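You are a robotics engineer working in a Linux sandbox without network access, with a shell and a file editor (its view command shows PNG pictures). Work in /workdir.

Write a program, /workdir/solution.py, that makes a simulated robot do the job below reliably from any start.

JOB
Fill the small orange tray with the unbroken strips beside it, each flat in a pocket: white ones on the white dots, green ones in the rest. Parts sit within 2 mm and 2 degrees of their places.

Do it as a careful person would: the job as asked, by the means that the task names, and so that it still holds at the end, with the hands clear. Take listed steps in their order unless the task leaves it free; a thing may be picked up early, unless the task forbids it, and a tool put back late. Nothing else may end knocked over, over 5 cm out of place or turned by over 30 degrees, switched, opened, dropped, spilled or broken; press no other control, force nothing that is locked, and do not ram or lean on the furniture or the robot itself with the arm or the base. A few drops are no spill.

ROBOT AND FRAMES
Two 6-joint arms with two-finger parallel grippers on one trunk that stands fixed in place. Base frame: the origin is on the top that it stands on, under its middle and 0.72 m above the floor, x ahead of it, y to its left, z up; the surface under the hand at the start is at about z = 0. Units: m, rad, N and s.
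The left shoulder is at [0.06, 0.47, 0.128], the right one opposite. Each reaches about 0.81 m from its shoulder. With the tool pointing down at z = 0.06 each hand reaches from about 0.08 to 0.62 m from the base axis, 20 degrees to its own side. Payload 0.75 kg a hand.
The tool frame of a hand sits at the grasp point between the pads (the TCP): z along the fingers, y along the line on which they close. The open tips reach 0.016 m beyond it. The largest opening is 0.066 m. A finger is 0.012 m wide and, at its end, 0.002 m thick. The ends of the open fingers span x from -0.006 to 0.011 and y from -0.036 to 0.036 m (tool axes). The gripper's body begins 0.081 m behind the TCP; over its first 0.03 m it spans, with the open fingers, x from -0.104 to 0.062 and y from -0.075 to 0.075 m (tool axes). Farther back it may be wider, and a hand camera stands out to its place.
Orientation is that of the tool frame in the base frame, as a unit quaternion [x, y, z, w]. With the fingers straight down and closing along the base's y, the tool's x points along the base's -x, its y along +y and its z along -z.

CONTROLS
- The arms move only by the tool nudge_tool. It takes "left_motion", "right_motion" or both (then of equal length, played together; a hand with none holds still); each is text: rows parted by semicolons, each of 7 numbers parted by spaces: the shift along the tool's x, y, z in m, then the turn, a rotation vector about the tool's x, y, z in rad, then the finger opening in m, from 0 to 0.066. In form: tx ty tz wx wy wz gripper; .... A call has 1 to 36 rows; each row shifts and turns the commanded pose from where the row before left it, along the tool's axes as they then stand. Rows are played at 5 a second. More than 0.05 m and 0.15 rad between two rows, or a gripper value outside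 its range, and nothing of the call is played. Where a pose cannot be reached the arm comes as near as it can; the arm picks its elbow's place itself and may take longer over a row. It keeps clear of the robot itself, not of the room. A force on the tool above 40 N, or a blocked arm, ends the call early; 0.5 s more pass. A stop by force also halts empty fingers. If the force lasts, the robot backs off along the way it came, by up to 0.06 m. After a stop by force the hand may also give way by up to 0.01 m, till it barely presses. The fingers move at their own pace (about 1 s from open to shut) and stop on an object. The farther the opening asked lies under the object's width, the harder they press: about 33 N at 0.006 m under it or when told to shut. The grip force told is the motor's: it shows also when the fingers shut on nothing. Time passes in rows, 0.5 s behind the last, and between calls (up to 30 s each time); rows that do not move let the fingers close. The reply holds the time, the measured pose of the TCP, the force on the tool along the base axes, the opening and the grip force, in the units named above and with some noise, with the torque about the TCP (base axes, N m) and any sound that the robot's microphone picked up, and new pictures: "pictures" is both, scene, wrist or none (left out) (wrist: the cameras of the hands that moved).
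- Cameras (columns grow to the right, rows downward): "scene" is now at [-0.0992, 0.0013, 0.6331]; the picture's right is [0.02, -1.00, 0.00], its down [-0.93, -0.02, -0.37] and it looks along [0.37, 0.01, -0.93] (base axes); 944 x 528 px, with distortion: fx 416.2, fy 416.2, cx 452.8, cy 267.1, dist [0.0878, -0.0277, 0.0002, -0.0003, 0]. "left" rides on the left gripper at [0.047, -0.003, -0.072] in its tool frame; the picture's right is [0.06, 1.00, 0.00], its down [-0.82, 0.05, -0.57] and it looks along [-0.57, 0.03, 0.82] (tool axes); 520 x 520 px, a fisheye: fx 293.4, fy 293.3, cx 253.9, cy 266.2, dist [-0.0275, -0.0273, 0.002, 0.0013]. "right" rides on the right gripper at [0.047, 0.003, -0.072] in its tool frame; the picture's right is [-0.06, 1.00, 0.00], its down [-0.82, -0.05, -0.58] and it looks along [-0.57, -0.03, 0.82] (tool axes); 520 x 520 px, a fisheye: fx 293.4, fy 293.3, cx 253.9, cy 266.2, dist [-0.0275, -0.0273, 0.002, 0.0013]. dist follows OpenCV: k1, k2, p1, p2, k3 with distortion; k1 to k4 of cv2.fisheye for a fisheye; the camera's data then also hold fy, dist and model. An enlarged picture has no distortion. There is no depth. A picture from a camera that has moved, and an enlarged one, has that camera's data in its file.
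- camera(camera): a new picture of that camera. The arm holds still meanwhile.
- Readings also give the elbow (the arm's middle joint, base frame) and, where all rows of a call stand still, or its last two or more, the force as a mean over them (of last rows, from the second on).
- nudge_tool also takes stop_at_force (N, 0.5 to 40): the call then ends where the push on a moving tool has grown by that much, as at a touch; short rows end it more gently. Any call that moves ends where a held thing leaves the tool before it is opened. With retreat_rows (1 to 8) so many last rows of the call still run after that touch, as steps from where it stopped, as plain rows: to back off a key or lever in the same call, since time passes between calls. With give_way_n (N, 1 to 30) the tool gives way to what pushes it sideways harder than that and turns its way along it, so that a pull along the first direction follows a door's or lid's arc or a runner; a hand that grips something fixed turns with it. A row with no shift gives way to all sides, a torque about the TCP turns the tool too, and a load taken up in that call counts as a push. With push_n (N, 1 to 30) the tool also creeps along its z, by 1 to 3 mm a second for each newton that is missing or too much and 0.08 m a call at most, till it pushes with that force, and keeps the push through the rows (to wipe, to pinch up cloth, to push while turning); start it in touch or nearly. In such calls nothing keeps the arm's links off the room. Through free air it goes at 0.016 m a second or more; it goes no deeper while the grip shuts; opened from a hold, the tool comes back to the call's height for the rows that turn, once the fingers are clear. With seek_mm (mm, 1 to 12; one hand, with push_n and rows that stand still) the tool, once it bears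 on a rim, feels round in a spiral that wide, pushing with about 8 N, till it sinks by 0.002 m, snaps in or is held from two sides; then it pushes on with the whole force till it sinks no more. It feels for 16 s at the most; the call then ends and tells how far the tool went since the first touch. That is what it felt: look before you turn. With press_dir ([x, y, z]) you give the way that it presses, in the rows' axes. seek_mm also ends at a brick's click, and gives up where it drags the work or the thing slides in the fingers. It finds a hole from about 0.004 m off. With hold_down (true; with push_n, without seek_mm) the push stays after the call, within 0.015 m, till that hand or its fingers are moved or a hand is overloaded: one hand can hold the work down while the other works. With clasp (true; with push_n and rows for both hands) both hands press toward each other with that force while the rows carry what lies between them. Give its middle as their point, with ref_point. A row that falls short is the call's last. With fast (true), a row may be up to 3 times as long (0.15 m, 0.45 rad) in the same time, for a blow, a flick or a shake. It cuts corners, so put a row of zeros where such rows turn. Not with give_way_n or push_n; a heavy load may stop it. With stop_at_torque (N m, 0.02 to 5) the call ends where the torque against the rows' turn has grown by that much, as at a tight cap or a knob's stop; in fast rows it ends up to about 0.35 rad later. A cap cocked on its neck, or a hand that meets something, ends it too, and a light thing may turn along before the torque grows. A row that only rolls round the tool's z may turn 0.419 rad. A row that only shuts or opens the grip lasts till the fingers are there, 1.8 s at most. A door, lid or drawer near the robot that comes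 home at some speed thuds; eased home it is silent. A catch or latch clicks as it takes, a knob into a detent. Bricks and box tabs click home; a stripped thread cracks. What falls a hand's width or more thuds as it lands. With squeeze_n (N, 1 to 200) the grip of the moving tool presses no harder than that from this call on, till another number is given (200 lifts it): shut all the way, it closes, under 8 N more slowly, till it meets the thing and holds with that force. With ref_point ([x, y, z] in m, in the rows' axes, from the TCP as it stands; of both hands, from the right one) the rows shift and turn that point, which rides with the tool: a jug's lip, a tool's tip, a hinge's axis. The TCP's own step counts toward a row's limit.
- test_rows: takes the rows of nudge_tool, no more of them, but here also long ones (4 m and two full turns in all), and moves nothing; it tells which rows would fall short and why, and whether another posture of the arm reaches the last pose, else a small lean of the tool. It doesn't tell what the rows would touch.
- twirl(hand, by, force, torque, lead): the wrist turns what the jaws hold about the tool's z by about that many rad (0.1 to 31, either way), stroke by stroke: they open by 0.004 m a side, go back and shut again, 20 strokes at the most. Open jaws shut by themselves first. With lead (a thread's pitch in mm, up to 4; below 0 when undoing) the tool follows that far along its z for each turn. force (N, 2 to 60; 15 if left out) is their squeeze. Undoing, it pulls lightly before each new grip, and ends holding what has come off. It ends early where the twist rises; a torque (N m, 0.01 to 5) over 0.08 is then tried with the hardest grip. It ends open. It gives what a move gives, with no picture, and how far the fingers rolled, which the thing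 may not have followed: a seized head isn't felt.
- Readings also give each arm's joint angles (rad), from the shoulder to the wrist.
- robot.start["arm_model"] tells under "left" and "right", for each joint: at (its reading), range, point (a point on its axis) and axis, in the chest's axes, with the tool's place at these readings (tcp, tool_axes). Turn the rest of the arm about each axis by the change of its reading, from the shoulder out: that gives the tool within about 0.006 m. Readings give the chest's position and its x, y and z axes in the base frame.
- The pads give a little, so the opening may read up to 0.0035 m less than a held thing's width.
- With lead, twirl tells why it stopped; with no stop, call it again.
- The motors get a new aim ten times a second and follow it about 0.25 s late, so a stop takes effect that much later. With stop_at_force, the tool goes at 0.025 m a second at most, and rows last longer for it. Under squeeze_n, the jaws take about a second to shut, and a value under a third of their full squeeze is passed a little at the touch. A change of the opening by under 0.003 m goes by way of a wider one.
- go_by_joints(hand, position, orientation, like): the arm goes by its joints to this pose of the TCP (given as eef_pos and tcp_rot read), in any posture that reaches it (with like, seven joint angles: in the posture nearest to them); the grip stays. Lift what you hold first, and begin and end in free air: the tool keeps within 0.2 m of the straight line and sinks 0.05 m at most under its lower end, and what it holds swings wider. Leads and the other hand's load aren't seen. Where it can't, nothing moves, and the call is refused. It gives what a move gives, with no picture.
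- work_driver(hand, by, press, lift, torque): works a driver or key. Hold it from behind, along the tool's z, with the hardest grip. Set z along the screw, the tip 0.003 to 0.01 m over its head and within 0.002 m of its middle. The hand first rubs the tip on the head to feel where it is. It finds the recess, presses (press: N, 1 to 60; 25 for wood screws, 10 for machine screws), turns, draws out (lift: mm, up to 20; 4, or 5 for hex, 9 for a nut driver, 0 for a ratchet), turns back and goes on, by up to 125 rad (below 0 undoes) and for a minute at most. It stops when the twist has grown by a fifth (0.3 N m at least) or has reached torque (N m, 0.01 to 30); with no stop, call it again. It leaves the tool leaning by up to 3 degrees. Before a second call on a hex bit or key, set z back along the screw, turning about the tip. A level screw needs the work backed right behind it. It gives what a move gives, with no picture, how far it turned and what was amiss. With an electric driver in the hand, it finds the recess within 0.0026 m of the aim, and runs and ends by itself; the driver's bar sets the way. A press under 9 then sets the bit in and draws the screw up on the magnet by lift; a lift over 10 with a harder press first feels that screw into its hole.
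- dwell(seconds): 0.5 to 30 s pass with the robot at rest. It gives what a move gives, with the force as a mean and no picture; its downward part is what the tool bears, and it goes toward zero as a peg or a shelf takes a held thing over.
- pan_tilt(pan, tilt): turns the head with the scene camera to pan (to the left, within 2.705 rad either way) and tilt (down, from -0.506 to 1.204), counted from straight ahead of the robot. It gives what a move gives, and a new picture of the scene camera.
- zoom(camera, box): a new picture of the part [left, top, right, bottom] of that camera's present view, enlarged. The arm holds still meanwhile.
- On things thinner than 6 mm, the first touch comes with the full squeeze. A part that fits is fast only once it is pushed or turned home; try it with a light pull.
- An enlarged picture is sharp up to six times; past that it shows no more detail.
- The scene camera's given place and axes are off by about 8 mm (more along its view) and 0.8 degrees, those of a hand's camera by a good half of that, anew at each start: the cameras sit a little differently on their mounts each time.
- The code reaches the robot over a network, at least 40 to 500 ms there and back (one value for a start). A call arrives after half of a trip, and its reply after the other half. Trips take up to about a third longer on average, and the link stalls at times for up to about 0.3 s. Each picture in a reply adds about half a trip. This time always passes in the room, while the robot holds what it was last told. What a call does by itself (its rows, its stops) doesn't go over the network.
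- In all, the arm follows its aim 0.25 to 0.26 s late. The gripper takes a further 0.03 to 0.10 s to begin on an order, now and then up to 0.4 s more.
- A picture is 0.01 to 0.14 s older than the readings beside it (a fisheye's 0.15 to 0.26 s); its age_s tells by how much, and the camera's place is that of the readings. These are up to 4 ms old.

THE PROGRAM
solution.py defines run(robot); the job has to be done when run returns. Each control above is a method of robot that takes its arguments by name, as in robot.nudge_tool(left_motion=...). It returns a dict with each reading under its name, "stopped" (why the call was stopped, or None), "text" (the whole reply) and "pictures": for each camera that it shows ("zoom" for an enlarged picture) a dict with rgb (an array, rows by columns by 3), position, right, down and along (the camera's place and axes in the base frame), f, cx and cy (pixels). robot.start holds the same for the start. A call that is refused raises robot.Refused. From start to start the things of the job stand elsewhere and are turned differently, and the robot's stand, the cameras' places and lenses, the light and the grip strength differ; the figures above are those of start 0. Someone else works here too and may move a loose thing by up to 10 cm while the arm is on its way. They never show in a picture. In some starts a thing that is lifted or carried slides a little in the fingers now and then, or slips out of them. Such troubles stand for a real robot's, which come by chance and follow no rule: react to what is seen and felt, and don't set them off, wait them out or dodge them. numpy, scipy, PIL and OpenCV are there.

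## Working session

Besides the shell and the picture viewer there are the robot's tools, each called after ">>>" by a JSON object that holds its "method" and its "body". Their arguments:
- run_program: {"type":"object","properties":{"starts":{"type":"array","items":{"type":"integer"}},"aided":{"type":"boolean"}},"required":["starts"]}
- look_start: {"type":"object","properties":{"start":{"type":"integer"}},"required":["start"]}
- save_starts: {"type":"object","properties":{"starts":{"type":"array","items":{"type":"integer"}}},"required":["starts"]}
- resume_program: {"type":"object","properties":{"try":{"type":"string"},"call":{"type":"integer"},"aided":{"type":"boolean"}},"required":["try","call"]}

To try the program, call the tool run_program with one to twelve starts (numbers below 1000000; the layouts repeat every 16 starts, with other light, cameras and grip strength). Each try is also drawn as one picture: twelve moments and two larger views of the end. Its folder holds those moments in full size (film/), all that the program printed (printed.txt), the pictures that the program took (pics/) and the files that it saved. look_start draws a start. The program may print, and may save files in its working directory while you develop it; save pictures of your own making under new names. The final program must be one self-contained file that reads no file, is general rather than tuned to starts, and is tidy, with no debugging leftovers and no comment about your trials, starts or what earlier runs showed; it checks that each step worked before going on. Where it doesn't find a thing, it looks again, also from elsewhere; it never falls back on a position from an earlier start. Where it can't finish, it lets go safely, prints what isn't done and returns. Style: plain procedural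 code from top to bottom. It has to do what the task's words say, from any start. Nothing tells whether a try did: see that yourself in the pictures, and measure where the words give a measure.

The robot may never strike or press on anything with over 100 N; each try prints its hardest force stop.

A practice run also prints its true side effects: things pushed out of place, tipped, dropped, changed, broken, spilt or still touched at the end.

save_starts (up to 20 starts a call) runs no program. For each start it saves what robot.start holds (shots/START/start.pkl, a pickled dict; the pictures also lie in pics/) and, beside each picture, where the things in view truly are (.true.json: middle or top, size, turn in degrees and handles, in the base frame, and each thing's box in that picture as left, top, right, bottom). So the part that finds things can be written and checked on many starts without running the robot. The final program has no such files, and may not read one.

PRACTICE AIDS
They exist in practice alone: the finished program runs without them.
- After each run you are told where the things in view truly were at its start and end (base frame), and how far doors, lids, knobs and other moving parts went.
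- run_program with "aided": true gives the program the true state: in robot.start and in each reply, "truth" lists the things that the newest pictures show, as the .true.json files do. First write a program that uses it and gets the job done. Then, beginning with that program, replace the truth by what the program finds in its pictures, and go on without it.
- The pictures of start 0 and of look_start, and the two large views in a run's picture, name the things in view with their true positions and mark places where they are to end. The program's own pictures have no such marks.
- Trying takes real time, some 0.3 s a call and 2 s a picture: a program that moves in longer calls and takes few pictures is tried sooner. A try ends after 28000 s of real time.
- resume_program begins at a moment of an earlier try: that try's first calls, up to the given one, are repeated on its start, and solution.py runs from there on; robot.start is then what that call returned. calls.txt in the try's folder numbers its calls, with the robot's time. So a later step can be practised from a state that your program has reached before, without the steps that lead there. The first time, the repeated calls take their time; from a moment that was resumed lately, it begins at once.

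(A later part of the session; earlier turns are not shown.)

>>> {"method": "run_program", "body": {"starts": [46,100,101,102,103,104,105,106,107,109,110,111]}}

```text
start 46: the program ran to its end; ended at 1223 s after 525 calls; force stops 0; side effects: none; picture: runs/036_start46/film.png
truly, at the start (base frame, m): marble strip middle [0.121, 0.182, 0.004], turned -77.0 degrees; marble strip middle [0.277, 0.203, 0.004], turned -101.0 degrees; marble strip middle [0.331, -0.022, 0.004], turned -3.0 degrees; marble strip middle [0.342, -0.127, 0.004], turned -36.0 degrees; marble strip middle [0.219, -0.22, 0.004], turned -3.0 degrees; marble strip middle [0.16, -0.295, 0.004], turned -23.0 degrees; marble strip middle [0.007, -0.139, 0.004], turned -10.0 degrees; marble strip middle [-0.021, 0.123, 0.004], turned -87.0 degrees; marble strip middle [-0.029, 0.277, 0.004], turned -85.0 degrees; marble strip middle [0.008, 0.211, 0.004], turned -91.0 degrees; marble strip middle [0.217, 0.201, 0.004], turned -104.0 degrees; marble strip middle [0.129, -0.238, 0.004], turned 5.0 degrees; marble strip middle [0.059, -0.32, 0.004], turned -1.0 degrees; marble strip middle [0.015, -0.2, 0.004], turned 17.0 degrees; marble strip middle [0.262, 0.329, 0.004], turned -90.0 degrees; small pattern tray middle [0.165, 0.005, 0.004], turned -89.0 degrees
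truly, at the end (base frame, m): marble strip middle [0.22, 0.019, 0.01], turned 48.0 degrees; marble strip middle [0.196, 0.019, 0.01], turned 48.0 degrees; marble strip middle [0.163, -0.036, 0.01], turned 138.0 degrees; marble strip middle [0.139, -0.037, 0.01], turned -42.0 degrees; marble strip middle [0.172, 0.018, 0.01], turned 48.0 degrees; marble strip middle [0.115, -0.038, 0.01], turned -43.0 degrees; marble strip middle [0.135, 0.068, 0.01], turned -43.0 degrees; marble strip middle [0.206, 0.071, 0.01], turned -43.0 degrees; marble strip middle [0.182, 0.07, 0.01], turned 137.0 degrees; marble strip middle [0.21, -0.034, 0.01], turned -43.0 degrees; marble strip middle [0.125, 0.015, 0.01], turned 48.0 degrees; marble strip middle [0.149, 0.016, 0.01], turned 48.0 degrees; marble strip middle [0.111, 0.067, 0.01], turned 137.0 degrees; marble strip middle [0.187, -0.035, 0.01], turned -42.0 degrees; marble strip middle [0.158, 0.069, 0.01], turned 137.0 degrees; laid stone strip middle [0.424, 0.442, 0.008], turned 48.0 degrees
All pockets are filled.

start 100: the program ran to its end; ended at 859 s after 410 calls; force stops 0; side effects: none; picture: runs/036_start100/film.png
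truly, at the start (base frame, m): marble strip middle [0.127, 0.206, 0.004], turned -74.0 degrees; marble strip middle [0.274, 0.186, 0.004], turned -120.0 degrees; marble strip middle [0.237, -0.143, 0.004], turned 10.0 degrees; marble strip middle [0.24, -0.208, 0.004], turned -4.0 degrees; marble strip middle [0.174, -0.302, 0.004], turned 11.0 degrees; marble strip middle [0.233, -0.249, 0.004], turned -1.0 degrees; marble strip middle [0.008, -0.14, 0.004], turned -2.0 degrees; marble strip middle [0.06, 0.175, 0.004], turned -108.0 degrees; marble strip middle [0.065, 0.339, 0.004], turned -114.0 degrees; marble strip middle [0.009, 0.153, 0.004], turned -81.0 degrees; marble strip middle [0.25, 0.327, 0.004], turned -101.0 degrees; marble strip middle [0.13, -0.22, 0.004], turned 11.0 degrees; marble strip middle [0.078, -0.287, 0.004], turned 2.0 degrees; marble strip middle [0.041, -0.245, 0.004], turned -18.0 degrees; marble strip middle [0.224, 0.234, 0.004], turned -90.0 degrees; small pattern tray middle [0.165, 0.005, 0.004], turned -89.0 degrees
truly, at the end (base frame, m): marble strip middle [0.222, 0.023, 0.01], turned 48.0 degrees; marble strip middle [0.184, 0.074, 0.01], turned 137.0 degrees; marble strip middle [0.175, 0.021, 0.01], turned 48.0 degrees; marble strip middle [0.151, 0.02, 0.01], turned -132.0 degrees; marble strip middle [0.166, -0.033, 0.01], turned -42.0 degrees; marble strip middle [0.119, -0.034, 0.01], turned -42.0 degrees; marble strip middle [0.189, -0.032, 0.01], turned 138.0 degrees; marble strip middle [0.161, 0.073, 0.01], turned 137.0 degrees; marble strip middle [0.137, 0.072, 0.01], turned -42.0 degrees; marble strip middle [0.113, 0.071, 0.01], turned -42.0 degrees; marble strip middle [0.209, 0.075, 0.01], turned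 137.0 degrees; marble strip middle [0.199, 0.022, 0.01], turned 48.0 degrees; marble strip middle [0.213, -0.031, 0.01], turned -42.0 degrees; marble strip middle [0.142, -0.034, 0.01], turned 138.0 degrees; marble strip middle [0.128, 0.018, 0.01], turned 48.0 degrees; laid stone strip middle [0.424, 0.442, 0.008], turned 48.0 degrees
All pockets are filled.

start 101: the program ran to its end; ended at 919 s after 418 calls; force stops 0; side effects: none; picture: runs/036_start101/film.png
truly, at the start (base frame, m): marble strip middle [0.138, 0.184, 0.004], turned -108.0 degrees; marble strip middle [0.301, 0.178, 0.004], turned -70.0 degrees; marble strip middle [0.334, -0.077, 0.004], turned -18.0 degrees; marble strip middle [0.243, -0.173, 0.004], turned 7.0 degrees; marble strip middle [0.219, -0.296, 0.004], turned -13.0 degrees; marble strip middle [0.235, -0.222, 0.004], turned 2.0 degrees; marble strip middle [0.031, -0.141, 0.004], turned 14.0 degrees; marble strip middle [0.077, 0.17, 0.004], turned -91.0 degrees; marble strip middle [0.194, 0.206, 0.004], turned -115.0 degrees; marble strip middle [0.013, 0.116, 0.004], turned -83.0 degrees; marble strip middle [0.124, 0.304, 0.004], turned -73.0 degrees; marble strip middle [0.128, -0.25, 0.004], turned 4.0 degrees; marble strip middle [0.092, -0.304, 0.004], turned -27.0 degrees; marble strip middle [0.006, -0.187, 0.004], turned -2.0 degrees; marble strip middle [0.308, 0.29, 0.004], turned -86.0 degrees; laid stone strip middle [0.424, 0.442, 0.008], turned 48.0 degrees
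truly, at the end (base frame, m): marble strip middle [0.131, 0.017, 0.01], turned -133.0 degrees; marble strip middle [0.189, 0.072, 0.01], turned 136.0 degrees; marble strip middle [0.168, -0.034, 0.01], turned -43.0 degrees; marble strip middle [0.154, 0.019, 0.01], turned 47.0 degrees; marble strip middle [0.12, -0.036, 0.01], turned -43.0 degrees; marble strip middle [0.178, 0.02, 0.01], turned 47.0 degrees; marble strip middle [0.191, -0.034, 0.01], turned -44.0 degrees; marble strip middle [0.117, 0.07, 0.01], turned 137.0 degrees; marble strip middle [0.202, 0.02, 0.01], turned 47.0 degrees; marble strip middle [0.165, 0.072, 0.01], turned -43.0 degrees; marble strip middle [0.213, 0.072, 0.01], turned 136.0 degrees; marble strip middle [0.144, -0.035, 0.01], turned -43.0 degrees; marble strip middle [0.215, -0.033, 0.01], turned 137.0 degrees; marble strip middle [0.141, 0.07, 0.01], turned -44.0 degrees; marble strip middle [0.225, 0.021, 0.01], turned 47.0 degrees; laid stone strip middle [0.424, 0.442, 0.008], turned 48.0 degrees
All pockets are filled.

start 102: the program ran to its end; ended at 842 s after 410 calls; force stops 0; side effects: none; picture: runs/036_start102/film.png
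truly, at the start (base frame, m): marble strip middle [0.13, 0.2, 0.004], turned -102.0 degrees; marble strip middle [0.173, 0.191, 0.004], turned -89.0 degrees; marble strip middle [0.337, -0.098, 0.004], turned -28.0 degrees; marble strip middle [0.23, -0.177, 0.004], turned 21.0 degrees; marble strip middle [0.125, -0.28, 0.004], turned 21.0 degrees; marble strip middle [0.222, -0.247, 0.004], turned -7.0 degrees; marble strip middle [0.0, -0.131, 0.004], turned 10.0 degrees; marble strip middle [0.071, 0.163, 0.004], turned -86.0 degrees; marble strip middle [-0.03, 0.167, 0.004], turned -90.0 degrees; marble strip middle [0.019, 0.117, 0.004], turned -88.0 degrees; marble strip middle [0.264, 0.274, 0.004], turned -70.0 degrees; marble strip middle [0.116, -0.184, 0.004], turned 1.0 degrees; marble strip middle [0.011, -0.271, 0.004], turned -23.0 degrees; marble strip middle [-0.001, -0.201, 0.004], turned 19.0 degrees; marble strip middle [0.19, 0.296, 0.004], turned -61.0 degrees; laid stone strip middle [0.424, 0.442, 0.008], turned 48.0 degrees
truly, at the end (base frame, m): marble strip middle [0.126, 0.016, 0.01], turned 48.0 degrees; marble strip middle [0.197, 0.019, 0.01], turned 47.0 degrees; marble strip middle [0.163, -0.036, 0.01], turned -43.0 degrees; marble strip middle [0.149, 0.017, 0.01], turned 47.0 degrees; marble strip middle [0.116, -0.037, 0.01], turned -43.0 degrees; marble strip middle [0.173, 0.018, 0.01], turned 47.0 degrees; marble strip middle [0.136, 0.069, 0.01], turned 137.0 degrees; marble strip middle [0.159, 0.07, 0.01], turned 137.0 degrees; marble strip middle [0.183, 0.071, 0.01], turned -43.0 degrees; marble strip middle [0.112, 0.068, 0.01], turned 137.0 degrees; marble strip middle [0.221, 0.02, 0.01], turned 47.0 degrees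; marble strip middle [0.14, -0.037, 0.01], turned 137.0 degrees; marble strip middle [0.211, -0.034, 0.01], turned 137.0 degrees; marble strip middle [0.187, -0.035, 0.01], turned -43.0 degrees; marble strip middle [0.207, 0.071, 0.01], turned 137.0 degrees; laid stone strip middle [0.424, 0.442, 0.008], turned 48.0 degrees
All pockets are filled.

start 103: the program ran to its end; ended at 890 s after 408 calls; force stops 0; side effects: none; picture: runs/036_start103/film.png
truly, at the start (base frame, m): marble strip middle [0.136, 0.174, 0.004], turned -74.0 degrees; marble strip middle [0.256, 0.19, 0.004], turned -108.0 degrees; marble strip middle [0.245, -0.134, 0.004], turned 4.0 degrees; marble strip middle [0.33, -0.074, 0.004], turned 14.0 degrees; marble strip middle [0.13, -0.298, 0.004], turned -2.0 degrees; marble strip middle [0.36, -0.144, 0.004], turned -25.0 degrees; marble strip middle [-0.001, -0.168, 0.004], turned -1.0 degrees; marble strip middle [-0.022, 0.151, 0.004], turned -85.0 degrees; marble strip middle [0.058, 0.225, 0.004], turned -72.0 degrees; marble strip middle [0.014, 0.187, 0.004], turned -84.0 degrees; marble strip middle [0.12, 0.332, 0.004], turned -51.0 degrees; marble strip middle [0.22, -0.192, 0.004], turned 1.0 degrees; marble strip middle [0.002, -0.244, 0.004], turned 10.0 degrees; marble strip middle [0.107, -0.225, 0.004], turned 11.0 degrees; marble strip middle [0.212, 0.327, 0.004], turned -88.0 degrees; laid stone strip middle [0.435, 0.232, 0.008], turned 48.0 degrees
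truly, at the end (base frame, m): marble strip middle [0.127, 0.017, 0.01], turned 47.0 degrees; marble strip middle [0.198, 0.019, 0.01], turned -133.0 degrees; marble strip middle [0.211, -0.034, 0.01], turned -44.0 degrees; marble strip middle [0.187, -0.035, 0.01], turned 137.0 degrees; marble strip middle [0.174, 0.019, 0.01], turned 47.0 degrees; marble strip middle [0.116, -0.036, 0.01], turned 137.0 degrees; marble strip middle [0.138, 0.07, 0.01], turned -44.0 degrees; marble strip middle [0.113, 0.069, 0.01], turned -44.0 degrees; marble strip middle [0.184, 0.071, 0.01], turned 136.0 degrees; marble strip middle [0.208, 0.072, 0.01], turned 136.0 degrees; marble strip middle [0.161, 0.07, 0.01], turned 136.0 degrees; marble strip middle [0.15, 0.018, 0.01], turned 47.0 degrees; marble strip middle [0.164, -0.035, 0.01], turned 136.0 degrees; marble strip middle [0.14, -0.036, 0.01], turned -43.0 degrees; marble strip middle [0.221, 0.02, 0.01], turned 46.0 degrees; laid stone strip middle [0.424, 0.442, 0.008], turned 48.0 degrees
All pockets are filled.

start 104: the program ran to its end; ended at 794 s after 378 calls; force stops 0; side effects: none; picture: runs/036_start104/film.png
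truly, at the start (base frame, m): marble strip middle [0.122, 0.177, 0.004], turned -89.0 degrees; marble strip middle [0.227, 0.166, 0.004], turned -85.0 degrees; marble strip middle [0.263, -0.132, 0.004], turned 14.0 degrees; marble strip middle [0.247, -0.183, 0.004], turned -7.0 degrees; marble strip middle [0.135, -0.294, 0.004], turned -7.0 degrees; marble strip middle [0.238, -0.234, 0.004], turned -4.0 degrees; marble strip middle [0.007, -0.119, 0.004], turned -33.0 degrees; marble strip middle [0.165, 0.198, 0.004], turned -85.0 degrees; marble strip middle [-0.023, 0.3, 0.004], turned -90.0 degrees; marble strip middle [0.086, 0.278, 0.004], turned -80.0 degrees; marble strip middle [0.127, 0.269, 0.004], turned -90.0 degrees; marble strip middle [0.111, -0.194, 0.004], turned 5.0 degrees; marble strip middle [0.093, -0.247, 0.004], turned 10.0 degrees; marble strip middle [0.023, -0.184, 0.004], turned -16.0 degrees; marble strip middle [0.082, 0.188, 0.004], turned -104.0 degrees; laid stone strip middle [0.435, 0.232, 0.008], turned 48.0 degrees
truly, at the end (base frame, m): marble strip middle [0.221, 0.021, 0.01], turned 47.0 degrees; marble strip middle [0.184, 0.073, 0.01], turned 136.0 degrees; marble strip middle [0.116, -0.035, 0.01], turned -43.0 degrees; marble strip middle [0.15, 0.019, 0.01], turned 47.0 degrees; marble strip middle [0.164, -0.033, 0.01], turned -43.0 degrees; marble strip middle [0.174, 0.02, 0.01], turned 47.0 degrees; marble strip middle [0.187, -0.033, 0.01], turned -43.0 degrees; marble strip middle [0.126, 0.018, 0.01], turned 47.0 degrees; marble strip middle [0.137, 0.07, 0.01], turned 137.0 degrees; marble strip middle [0.161, 0.071, 0.01], turned 136.0 degrees; marble strip middle [0.208, 0.074, 0.01], turned 136.0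 degrees; marble strip middle [0.198, 0.021, 0.01], turned 47.0 degrees; marble strip middle [0.211, -0.032, 0.01], turned -44.0 degrees; marble strip middle [0.14, -0.034, 0.01], turned 137.0 degrees; marble strip middle [0.113, 0.07, 0.01], turned -44.0 degrees; laid stone strip middle [0.424, 0.442, 0.008], turned 48.0 degrees
All pockets are filled.

start 105: the program ran to its end; ended at 861 s after 422 calls; force stops 0; side effects: none; picture: runs/036_start105/film.png
truly, at the start (base frame, m): marble strip middle [0.019, 0.1, 0.004], turned -80.0 degrees; marble strip middle [0.109, 0.194, 0.004], turned -82.0 degrees; marble strip middle [0.233, -0.151, 0.004], turned -28.0 degrees; marble strip middle [0.35, -0.081, 0.004], turned -13.0 degrees; marble strip middle [0.144, -0.269, 0.004], turned 4.0 degrees; marble strip middle [0.239, -0.215, 0.004], turned 13.0 degrees; marble strip middle [0.008, -0.117, 0.004], turned -7.0 degrees; marble strip middle [0.179, 0.185, 0.004], turned -121.0 degrees; marble strip middle [0.072, 0.344, 0.004], turned -82.0 degrees; marble strip middle [0.038, 0.191, 0.004], turned -79.0 degrees; marble strip middle [0.239, 0.316, 0.004], turned -60.0 degrees; marble strip middle [0.128, -0.195, 0.004], turned -18.0 degrees; marble strip middle [0.014, -0.275, 0.004], turned 16.0 degrees; marble strip middle [0.035, -0.202, 0.004], turned -17.0 degrees; marble strip middle [0.165, 0.269, 0.004], turned -58.0 degrees; small pattern tray middle [0.165, 0.005, 0.004], turned -89.0 degrees
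truly, at the end (base frame, m): marble strip middle [0.114, 0.072, 0.01], turned 136.0 degrees; marble strip middle [0.186, 0.072, 0.01], turned 135.0 degrees; marble strip middle [0.21, -0.033, 0.01], turned 136.0 degrees; marble strip middle [0.139, -0.034, 0.01], turned -44.0 degrees; marble strip middle [0.116, -0.034, 0.01], turned -44.0 degrees; marble strip middle [0.174, 0.019, 0.01], turned 46.0 degrees; marble strip middle [0.187, -0.033, 0.01], turned 136.0 degrees; marble strip middle [0.127, 0.019, 0.01], turned 46.0 degrees; marble strip middle [0.138, 0.071, 0.01], turned 136.0 degrees; marble strip middle [0.162, 0.072, 0.01], turned 136.0 degrees; marble strip middle [0.209, 0.073, 0.01], turned 135.0 degrees; marble strip middle [0.15, 0.02, 0.01], turned -134.0 degrees; marble strip middle [0.163, -0.034, 0.01], turned -44.0 degrees; marble strip middle [0.198, 0.02, 0.01], turned -134.0 degrees; marble strip middle [0.221, 0.02, 0.01], turned 46.0 degrees; laid stone strip middle [0.424, 0.442, 0.008], turned 48.0 degrees
All pockets are filled.

start 106: the program ran to its end; ended at 954 s after 406 calls; force stops 0; side effects: none; picture: runs/036_start106/film.png
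truly, at the start (base frame, m): marble strip middle [0.118, 0.196, 0.004], turned -73.0 degrees; marble strip middle [0.288, 0.184, 0.004], turned -62.0 degrees; marble strip middle [0.361, -0.043, 0.004], turned -6.0 degrees; marble strip middle [0.308, -0.139, 0.004], turned -25.0 degrees; marble strip middle [0.143, -0.28, 0.004], turned 9.0 degrees; marble strip middle [0.203, -0.154, 0.004], turned -24.0 degrees; marble strip middle [0.028, -0.145, 0.004], turned -13.0 degrees; marble strip middle [0.167, 0.165, 0.004], turned -89.0 degrees; marble strip middle [0.054, 0.231, 0.004], turned -90.0 degrees; marble strip middle [0.014, 0.161, 0.004], turned -85.0 degrees; marble strip middle [0.231, 0.324, 0.004], turned -93.0 degrees; marble strip middle [0.17, -0.221, 0.004], turned -14.0 degrees; marble strip middle [0.134, -0.331, 0.004], turned -23.0 degrees; marble strip middle [0.042, -0.239, 0.004], turned 34.0 degrees; marble strip middle [0.201, 0.22, 0.004], turned -88.0 degrees; small pattern tray middle [0.165, 0.005, 0.004], turned -89.0 degrees
truly, at the end (base frame, m): marble strip middle [0.221, 0.018, 0.01], turned 45.0 degrees; marble strip middle [0.185, 0.07, 0.01], turned 135.0 degrees; marble strip middle [0.162, -0.036, 0.01], turned 135.0 degrees; marble strip middle [0.197, 0.018, 0.01], turned -135.0 degrees; marble strip middle [0.114, -0.036, 0.01], turned -44.0 degrees; marble strip middle [0.173, 0.018, 0.01], turned 46.0 degrees; marble strip middle [0.185, -0.035, 0.01], turned 135.0 degrees; marble strip middle [0.208, 0.07, 0.01], turned 135.0 degrees; marble strip middle [0.138, 0.07, 0.01], turned 135.0 degrees; marble strip middle [0.113, 0.07, 0.01], turned 135.0 degrees; marble strip middle [0.161, 0.07, 0.01], turned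 135.0 degrees; marble strip middle [0.149, 0.018, 0.01], turned 46.0 degrees; marble strip middle [0.209, -0.035, 0.01], turned 135.0 degrees; marble strip middle [0.138, -0.036, 0.01], turned -44.0 degrees; marble strip middle [0.126, 0.017, 0.01], turned 45.0 degrees; laid stone strip middle [0.424, 0.442, 0.008], turned 48.0 degrees
All pockets are filled.

start 107: the program ran to its end; ended at 891 s after 392 calls; force stops 0; side effects: none; picture: runs/036_start107/film.png
truly, at the start (base frame, m): marble strip middle [0.122, 0.179, 0.004], turned -84.0 degrees; marble strip middle [0.233, 0.17, 0.004], turned -79.0 degrees; marble strip middle [0.269, -0.164, 0.004], turned 1.0 degrees; marble strip middle [0.225, -0.21, 0.004], turned -11.0 degrees; marble strip middle [0.17, -0.303, 0.004], turned 9.0 degrees; marble strip middle [0.205, -0.26, 0.004], turned -8.0 degrees; marble strip middle [0.029, -0.148, 0.004], turned 9.0 degrees; marble strip middle [0.159, 0.21, 0.004], turned -93.0 degrees; marble strip middle [0.054, 0.296, 0.004], turned -95.0 degrees; marble strip middle [0.004, 0.194, 0.004], turned -118.0 degrees; marble strip middle [0.262, 0.275, 0.004], turned -95.0 degrees; marble strip middle [0.12, -0.21, 0.004], turned 10.0 degrees; marble strip middle [0.035, -0.274, 0.004], turned -15.0 degrees; marble strip middle [0.013, -0.2, 0.004], turned 8.0 degrees; marble strip middle [0.216, 0.274, 0.004], turned -84.0 degrees; laid stone strip middle [0.424, 0.442, 0.008], turned 48.0 degrees
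truly, at the end (base frame, m): marble strip middle [0.221, 0.019, 0.01], turned 47.0 degrees; marble strip middle [0.197, 0.018, 0.01], turned -134.0 degrees; marble strip middle [0.174, 0.018, 0.01], turned 47.0 degrees; marble strip middle [0.15, 0.017, 0.01], turned 47.0 degrees; marble strip middle [0.163, -0.035, 0.01], turned -43.0 degrees; marble strip middle [0.116, -0.037, 0.01], turned -43.0 degrees; marble strip middle [0.187, -0.035, 0.01], turned -43.0 degrees; marble strip middle [0.126, 0.015, 0.01], turned 47.0 degrees; marble strip middle [0.185, 0.07, 0.01], turned 136.0 degrees; marble strip middle [0.113, 0.068, 0.01], turned 136.0 degrees; marble strip middle [0.208, 0.071, 0.01], turned 136.0 degrees; marble strip middle [0.139, -0.037, 0.01], turned -43.0 degrees; marble strip middle [0.211, -0.034, 0.01], turned 136.0 degrees; marble strip middle [0.137, 0.068, 0.01], turned -43.0 degrees; marble strip middle [0.16, 0.069, 0.01], turned -44.0 degrees; laid stone strip middle [0.424, 0.442, 0.008], turned 48.0 degrees
All pockets are filled.

start 109: the program ran to its end; ended at 961 s after 450 calls; force stops 0; side effects: none; picture: runs/036_start109/film.png
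truly, at the start (base frame, m): marble strip middle [0.244, 0.209, 0.004], turned -69.0 degrees; marble strip middle [0.178, 0.176, 0.004], turned -82.0 degrees; marble strip middle [0.3, -0.144, 0.004], turned -30.0 degrees; marble strip middle [0.208, -0.145, 0.004], turned 11.0 degrees; marble strip middle [0.098, -0.292, 0.004], turned 10.0 degrees; marble strip middle [0.215, -0.263, 0.004], turned 24.0 degrees; marble strip middle [0.0, -0.142, 0.004], turned -1.0 degrees; marble strip middle [0.082, 0.166, 0.004], turned -105.0 degrees; marble strip middle [0.089, 0.329, 0.004], turned -88.0 degrees; marble strip middle [0.028, 0.094, 0.004], turned -90.0 degrees; marble strip middle [0.018, 0.233, 0.004], turned -97.0 degrees; marble strip middle [0.124, -0.201, 0.004], turned 13.0 degrees; marble strip middle [0.052, -0.243, 0.004], turned -4.0 degrees; marble strip middle [-0.004, -0.192, 0.004], turned -9.0 degrees; marble strip middle [0.209, 0.336, 0.004], turned -99.0 degrees; small pattern tray middle [0.165, 0.005, 0.004], turned -89.0 degrees
truly, at the end (base frame, m): marble strip middle [0.124, 0.021, 0.01], turned 46.0 degrees; marble strip middle [0.195, 0.023, 0.01], turned -134.0 degrees; marble strip middle [0.113, -0.031, 0.01], turned 136.0 degrees; marble strip middle [0.148, 0.023, 0.01], turned -134.0 degrees; marble strip middle [0.16, -0.03, 0.01], turned -44.0 degrees; marble strip middle [0.171, 0.023, 0.01], turned 46.0 degrees; marble strip middle [0.135, 0.074, 0.01], turned -44.0 degrees; marble strip middle [0.219, 0.023, 0.01], turned 46.0 degrees; marble strip middle [0.183, 0.075, 0.01], turned 135.0 degrees; marble strip middle [0.111, 0.074, 0.01], turned 135.0 degrees; marble strip middle [0.159, 0.075, 0.01], turned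 135.0 degrees; marble strip middle [0.136, -0.031, 0.01], turned -44.0 degrees; marble strip middle [0.207, -0.03, 0.01], turned 135.0 degrees; marble strip middle [0.184, -0.03, 0.01], turned 135.0 degrees; marble strip middle [0.206, 0.075, 0.01], turned 135.0 degrees; laid stone strip middle [0.424, 0.442, 0.008], turned 48.0 degrees
All pockets are filled.

start 110: the program ran to its end; ended at 985 s after 433 calls; force stops 0; side effects: none; picture: runs/036_start110/film.png
truly, at the start (base frame, m): marble strip middle [0.121, 0.182, 0.004], turned -77.0 degrees; marble strip middle [0.277, 0.203, 0.004], turned -101.0 degrees; marble strip middle [0.331, -0.022, 0.004], turned -3.0 degrees; marble strip middle [0.342, -0.127, 0.004], turned -36.0 degrees; marble strip middle [0.219, -0.22, 0.004], turned -3.0 degrees; marble strip middle [0.16, -0.295, 0.004], turned -23.0 degrees; marble strip middle [0.007, -0.139, 0.004], turned -10.0 degrees; marble strip middle [-0.021, 0.123, 0.004], turned -87.0 degrees; marble strip middle [-0.029, 0.277, 0.004], turned -85.0 degrees; marble strip middle [0.008, 0.211, 0.004], turned -91.0 degrees; marble strip middle [0.217, 0.201, 0.004], turned -104.0 degrees; marble strip middle [0.129, -0.238, 0.004], turned 5.0 degrees; marble strip middle [0.059, -0.32, 0.004], turned -1.0 degrees; marble strip middle [0.015, -0.2, 0.004], turned 17.0 degrees; marble strip middle [0.262, 0.329, 0.004], turned -90.0 degrees; small pattern tray middle [0.165, 0.005, 0.004], turned -89.0 degrees
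truly, at the end (base frame, m): marble strip middle [0.221, 0.018, 0.01], turned 47.0 degrees; marble strip middle [0.183, 0.07, 0.01], turned 137.0 degrees; marble strip middle [0.163, -0.036, 0.01], turned 137.0 degrees; marble strip middle [0.197, 0.018, 0.01], turned 47.0 degrees; marble strip middle [0.173, 0.018, 0.01], turned 47.0 degrees; marble strip middle [0.116, -0.037, 0.01], turned -43.0 degrees; marble strip middle [0.187, -0.036, 0.01], turned 137.0 degrees; marble strip middle [0.16, 0.07, 0.01], turned -44.0 degrees; marble strip middle [0.136, 0.069, 0.01], turned 137.0 degrees; marble strip middle [0.208, 0.071, 0.01], turned 136.0 degrees; marble strip middle [0.126, 0.015, 0.01], turned 47.0 degrees; marble strip middle [0.15, 0.017, 0.01], turned 47.0 degrees; marble strip middle [0.113, 0.068, 0.01], turned 137.0 degrees; marble strip middle [0.14, -0.037, 0.01], turned -43.0 degrees; marble strip middle [0.211, -0.035, 0.01], turned 136.0 degrees; laid stone strip middle [0.424, 0.442, 0.008], turned 48.0 degrees
All pockets are filled.

start 111: the program ran to its end; ended at 988 s after 482 calls; force stops 0; side effects: none; picture: runs/036_start111/film.png
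truly, at the start (base frame, m): marble strip middle [0.119, 0.208, 0.004], turned -67.0 degrees; marble strip middle [0.216, 0.229, 0.004], turned -97.0 degrees; marble strip middle [0.251, -0.133, 0.004], turned -1.0 degrees; marble strip middle [0.234, -0.216, 0.004], turned -4.0 degrees; marble strip middle [0.176, -0.301, 0.004], turned -18.0 degrees; marble strip middle [0.231, -0.253, 0.004], turned -7.0 degrees; marble strip middle [0.037, -0.144, 0.004], turned -18.0 degrees; marble strip middle [-0.024, 0.146, 0.004], turned -101.0 degrees; marble strip middle [0.06, 0.212, 0.004], turned -68.0 degrees; marble strip middle [0.014, 0.19, 0.004], turned -94.0 degrees; marble strip middle [0.111, 0.33, 0.004], turned -98.0 degrees; marble strip middle [0.14, -0.214, 0.004], turned 19.0 degrees; marble strip middle [0.031, -0.254, 0.004], turned 15.0 degrees; marble strip middle [-0.001, -0.189, 0.004], turned 3.0 degrees; marble strip middle [0.163, 0.295, 0.004], turned -63.0 degrees; small pattern tray middle [0.165, 0.005, 0.004], turned -89.0 degrees
truly, at the end (base frame, m): marble strip middle [0.128, 0.019, 0.01], turned 46.0 degrees; marble strip middle [0.198, 0.02, 0.01], turned 46.0 degrees; marble strip middle [0.175, 0.02, 0.01], turned 45.0 degrees; marble strip middle [0.151, 0.02, 0.01], turned -135.0 degrees; marble strip middle [0.116, -0.034, 0.01], turned -45.0 degrees; marble strip middle [0.163, -0.034, 0.01], turned -45.0 degrees; marble strip middle [0.139, 0.072, 0.01], turned 135.0 degrees; marble strip middle [0.115, 0.072, 0.01], turned -45.0 degrees; marble strip middle [0.187, 0.073, 0.01], turned 135.0 degrees; marble strip middle [0.162, 0.072, 0.01], turned 135.0 degrees; marble strip middle [0.21, 0.073, 0.01], turned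 135.0 degrees; marble strip middle [0.139, -0.034, 0.01], turned 136.0 degrees; marble strip middle [0.211, -0.033, 0.01], turned -45.0 degrees; marble strip middle [0.187, -0.034, 0.01], turned 135.0 degrees; marble strip middle [0.222, 0.02, 0.01], turned 45.0 degrees; laid stone strip middle [0.424, 0.442, 0.008], turned 48.0 degrees
Looking again: the strip doesn't lie flat in its pocket
All pockets are filled.
```

```bash
cd /workdir; ls runs | tail -20; ls runs/036_start100 runs/036_start100/film | head -50; cmp solution.py dev/old/final_036.py && echo same; wc -l solution.py
```

```text
033_start57
033_start78
034_start36
034_start39
034_start40
034_start43
034_start57
035_start39
036_start100
036_start101
036_start102
036_start103
036_start104
036_start105
036_start106
036_start107
036_start109
036_start110
036_start111
036_start46
runs/036_start100:
calls.txt
film
film.png
pics
printed.txt
solution.py

runs/036_start100/film:
00_0s.png
01_34s.png
02_76s.png
03_115s.png
04_161s.png
05_229s.png
06_320s.png
07_440s.png
08_605s.png
09_714s.png
10_793s.png
11_859s.png
same
1120 solution.py
```

```bash
cd /workdir; for d in runs/036_start*; do echo $d; ls $d/pics | grep png | tail -3 | tr '\n' ' '; echo; cat $d/printed.txt | tail -3; done; python3 -c "
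from PIL import Image
import glob
print(Image.open('runs/036_start100/film.png').size, Image.open('runs/036_start100/film/11_859s.png').size)"
```

```text
runs/036_start100
461_scene.png 462_zoom.png 463_zoom.png 
All pockets are filled.
runs/036_start101
469_scene.png 470_zoom.png 471_zoom.png 
All pockets are filled.
runs/036_start102
459_scene.png 460_zoom.png 461_zoom.png 
All pockets are filled.
runs/036_start103
457_scene.png 458_zoom.png 459_zoom.png 
All pockets are filled.
runs/036_start104
428_scene.png 429_zoom.png 430_zoom.png 
All pockets are filled.
runs/036_start105
472_scene.png 473_zoom.png 474_zoom.png 
All pockets are filled.
runs/036_start106
457_scene.png 458_zoom.png 459_zoom.png 
All pockets are filled.
runs/036_start107
442_scene.png 443_zoom.png 444_zoom.png 
All pockets are filled.
runs/036_start109
502_scene.png 503_zoom.png 504_zoom.png 
All pockets are filled.
runs/036_start110
485_scene.png 486_zoom.png 487_zoom.png 
All pockets are filled.
runs/036_start111
534_scene.png 535_zoom.png 536_zoom.png 
Looking again: the strip doesn't lie flat in its pocket
All pockets are filled.
runs/036_start46
578_scene.png 579_zoom.png 580_zoom.png 
All pockets are filled.
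(1280, 1000) (640, 400)
```

View /workdir/runs/036_start100/film.png

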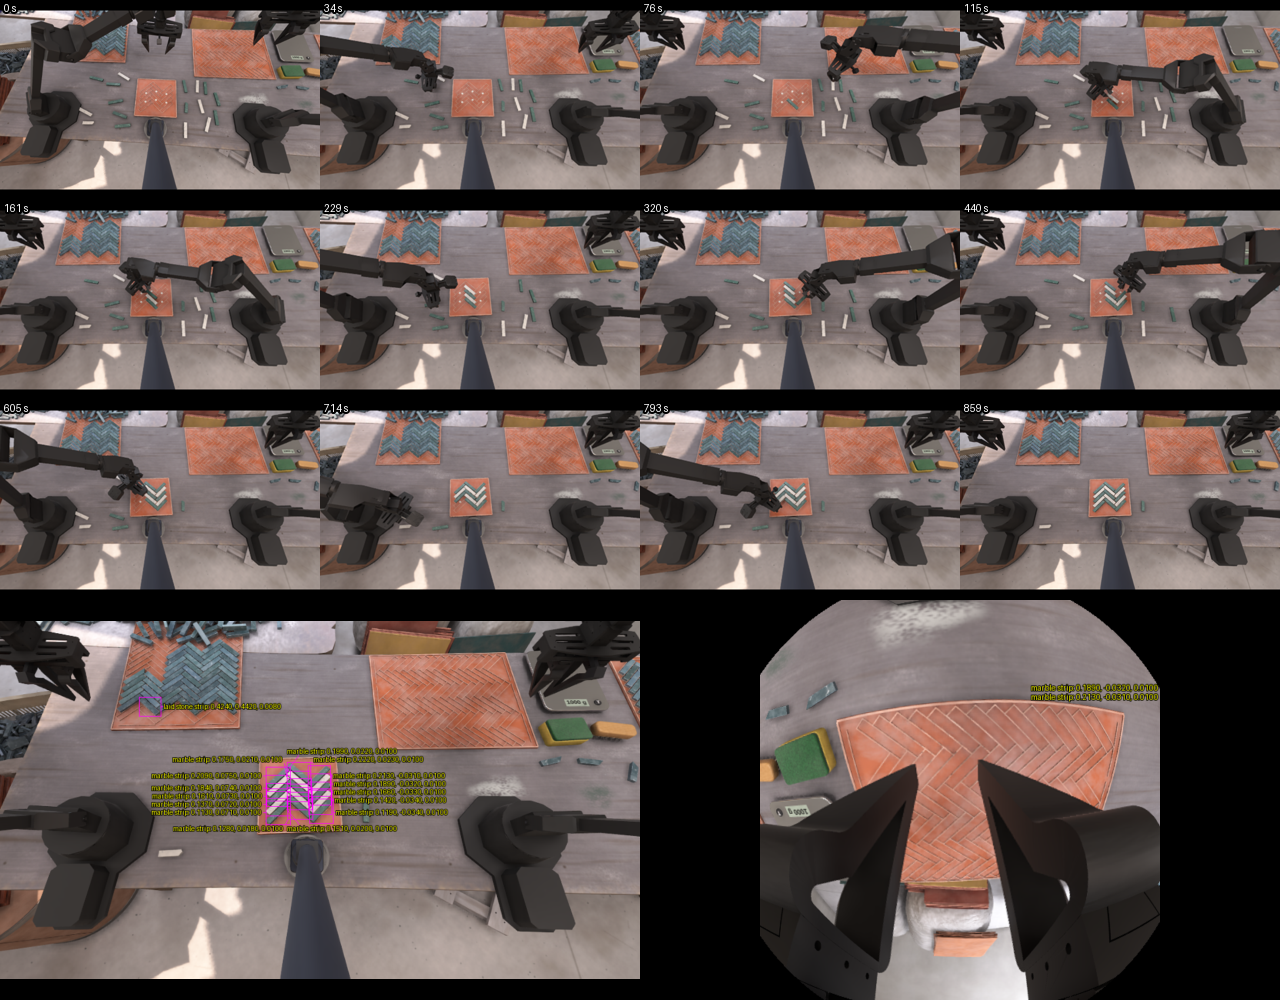

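```bash
cd /workdir; python3 - <<'E'
from PIL import Image, ImageDraw
import glob,os
ds=sorted(glob.glob('runs/036_start*'))
for d in ds[:2]:
    z=sorted(glob.glob(d+'/pics/*zoom.png'))
    print([ (os.path.basename(p),Image.open(p).size) for p in z[:4]+z[-3:]])
W=420
for part in (0,1):
    sheet=Image.new('RGB',(W*4,W*3))
    for i,d in enumerate(ds[part*6:part*6+6]):
        z=sorted(glob.glob(d+'/pics/*zoom.png'))
        for j,p in enumerate((z[0],z[-1])):
            im=Image.open(p).convert('RGB'); im.thumbnail((W,W))
            ImageDraw.Draw(im).text((4,4),d[-8:]+' '+os.path.basename(p),fill=(255,255,0))
            sheet.paste(im,(((i%2)*2+j)*W,(i//2)*W))
    sheet.save(f'/tmp/end_sheet{part}.png')
E
```

```text
[('004_zoom.png', (944, 523)), ('005_zoom.png', (944, 523)), ('414_zoom.png', (944, 523)), ('415_zoom.png', (944, 523)), ('415_zoom.png', (944, 523)), ('462_zoom.png', (944, 523)), ('463_zoom.png', (944, 523))]
[('004_zoom.png', (944, 523)), ('005_zoom.png', (944, 523)), ('415_zoom.png', (944, 523)), ('416_zoom.png', (944, 523)), ('416_zoom.png', (944, 523)), ('470_zoom.png', (944, 523)), ('471_zoom.png', (944, 523))]
```

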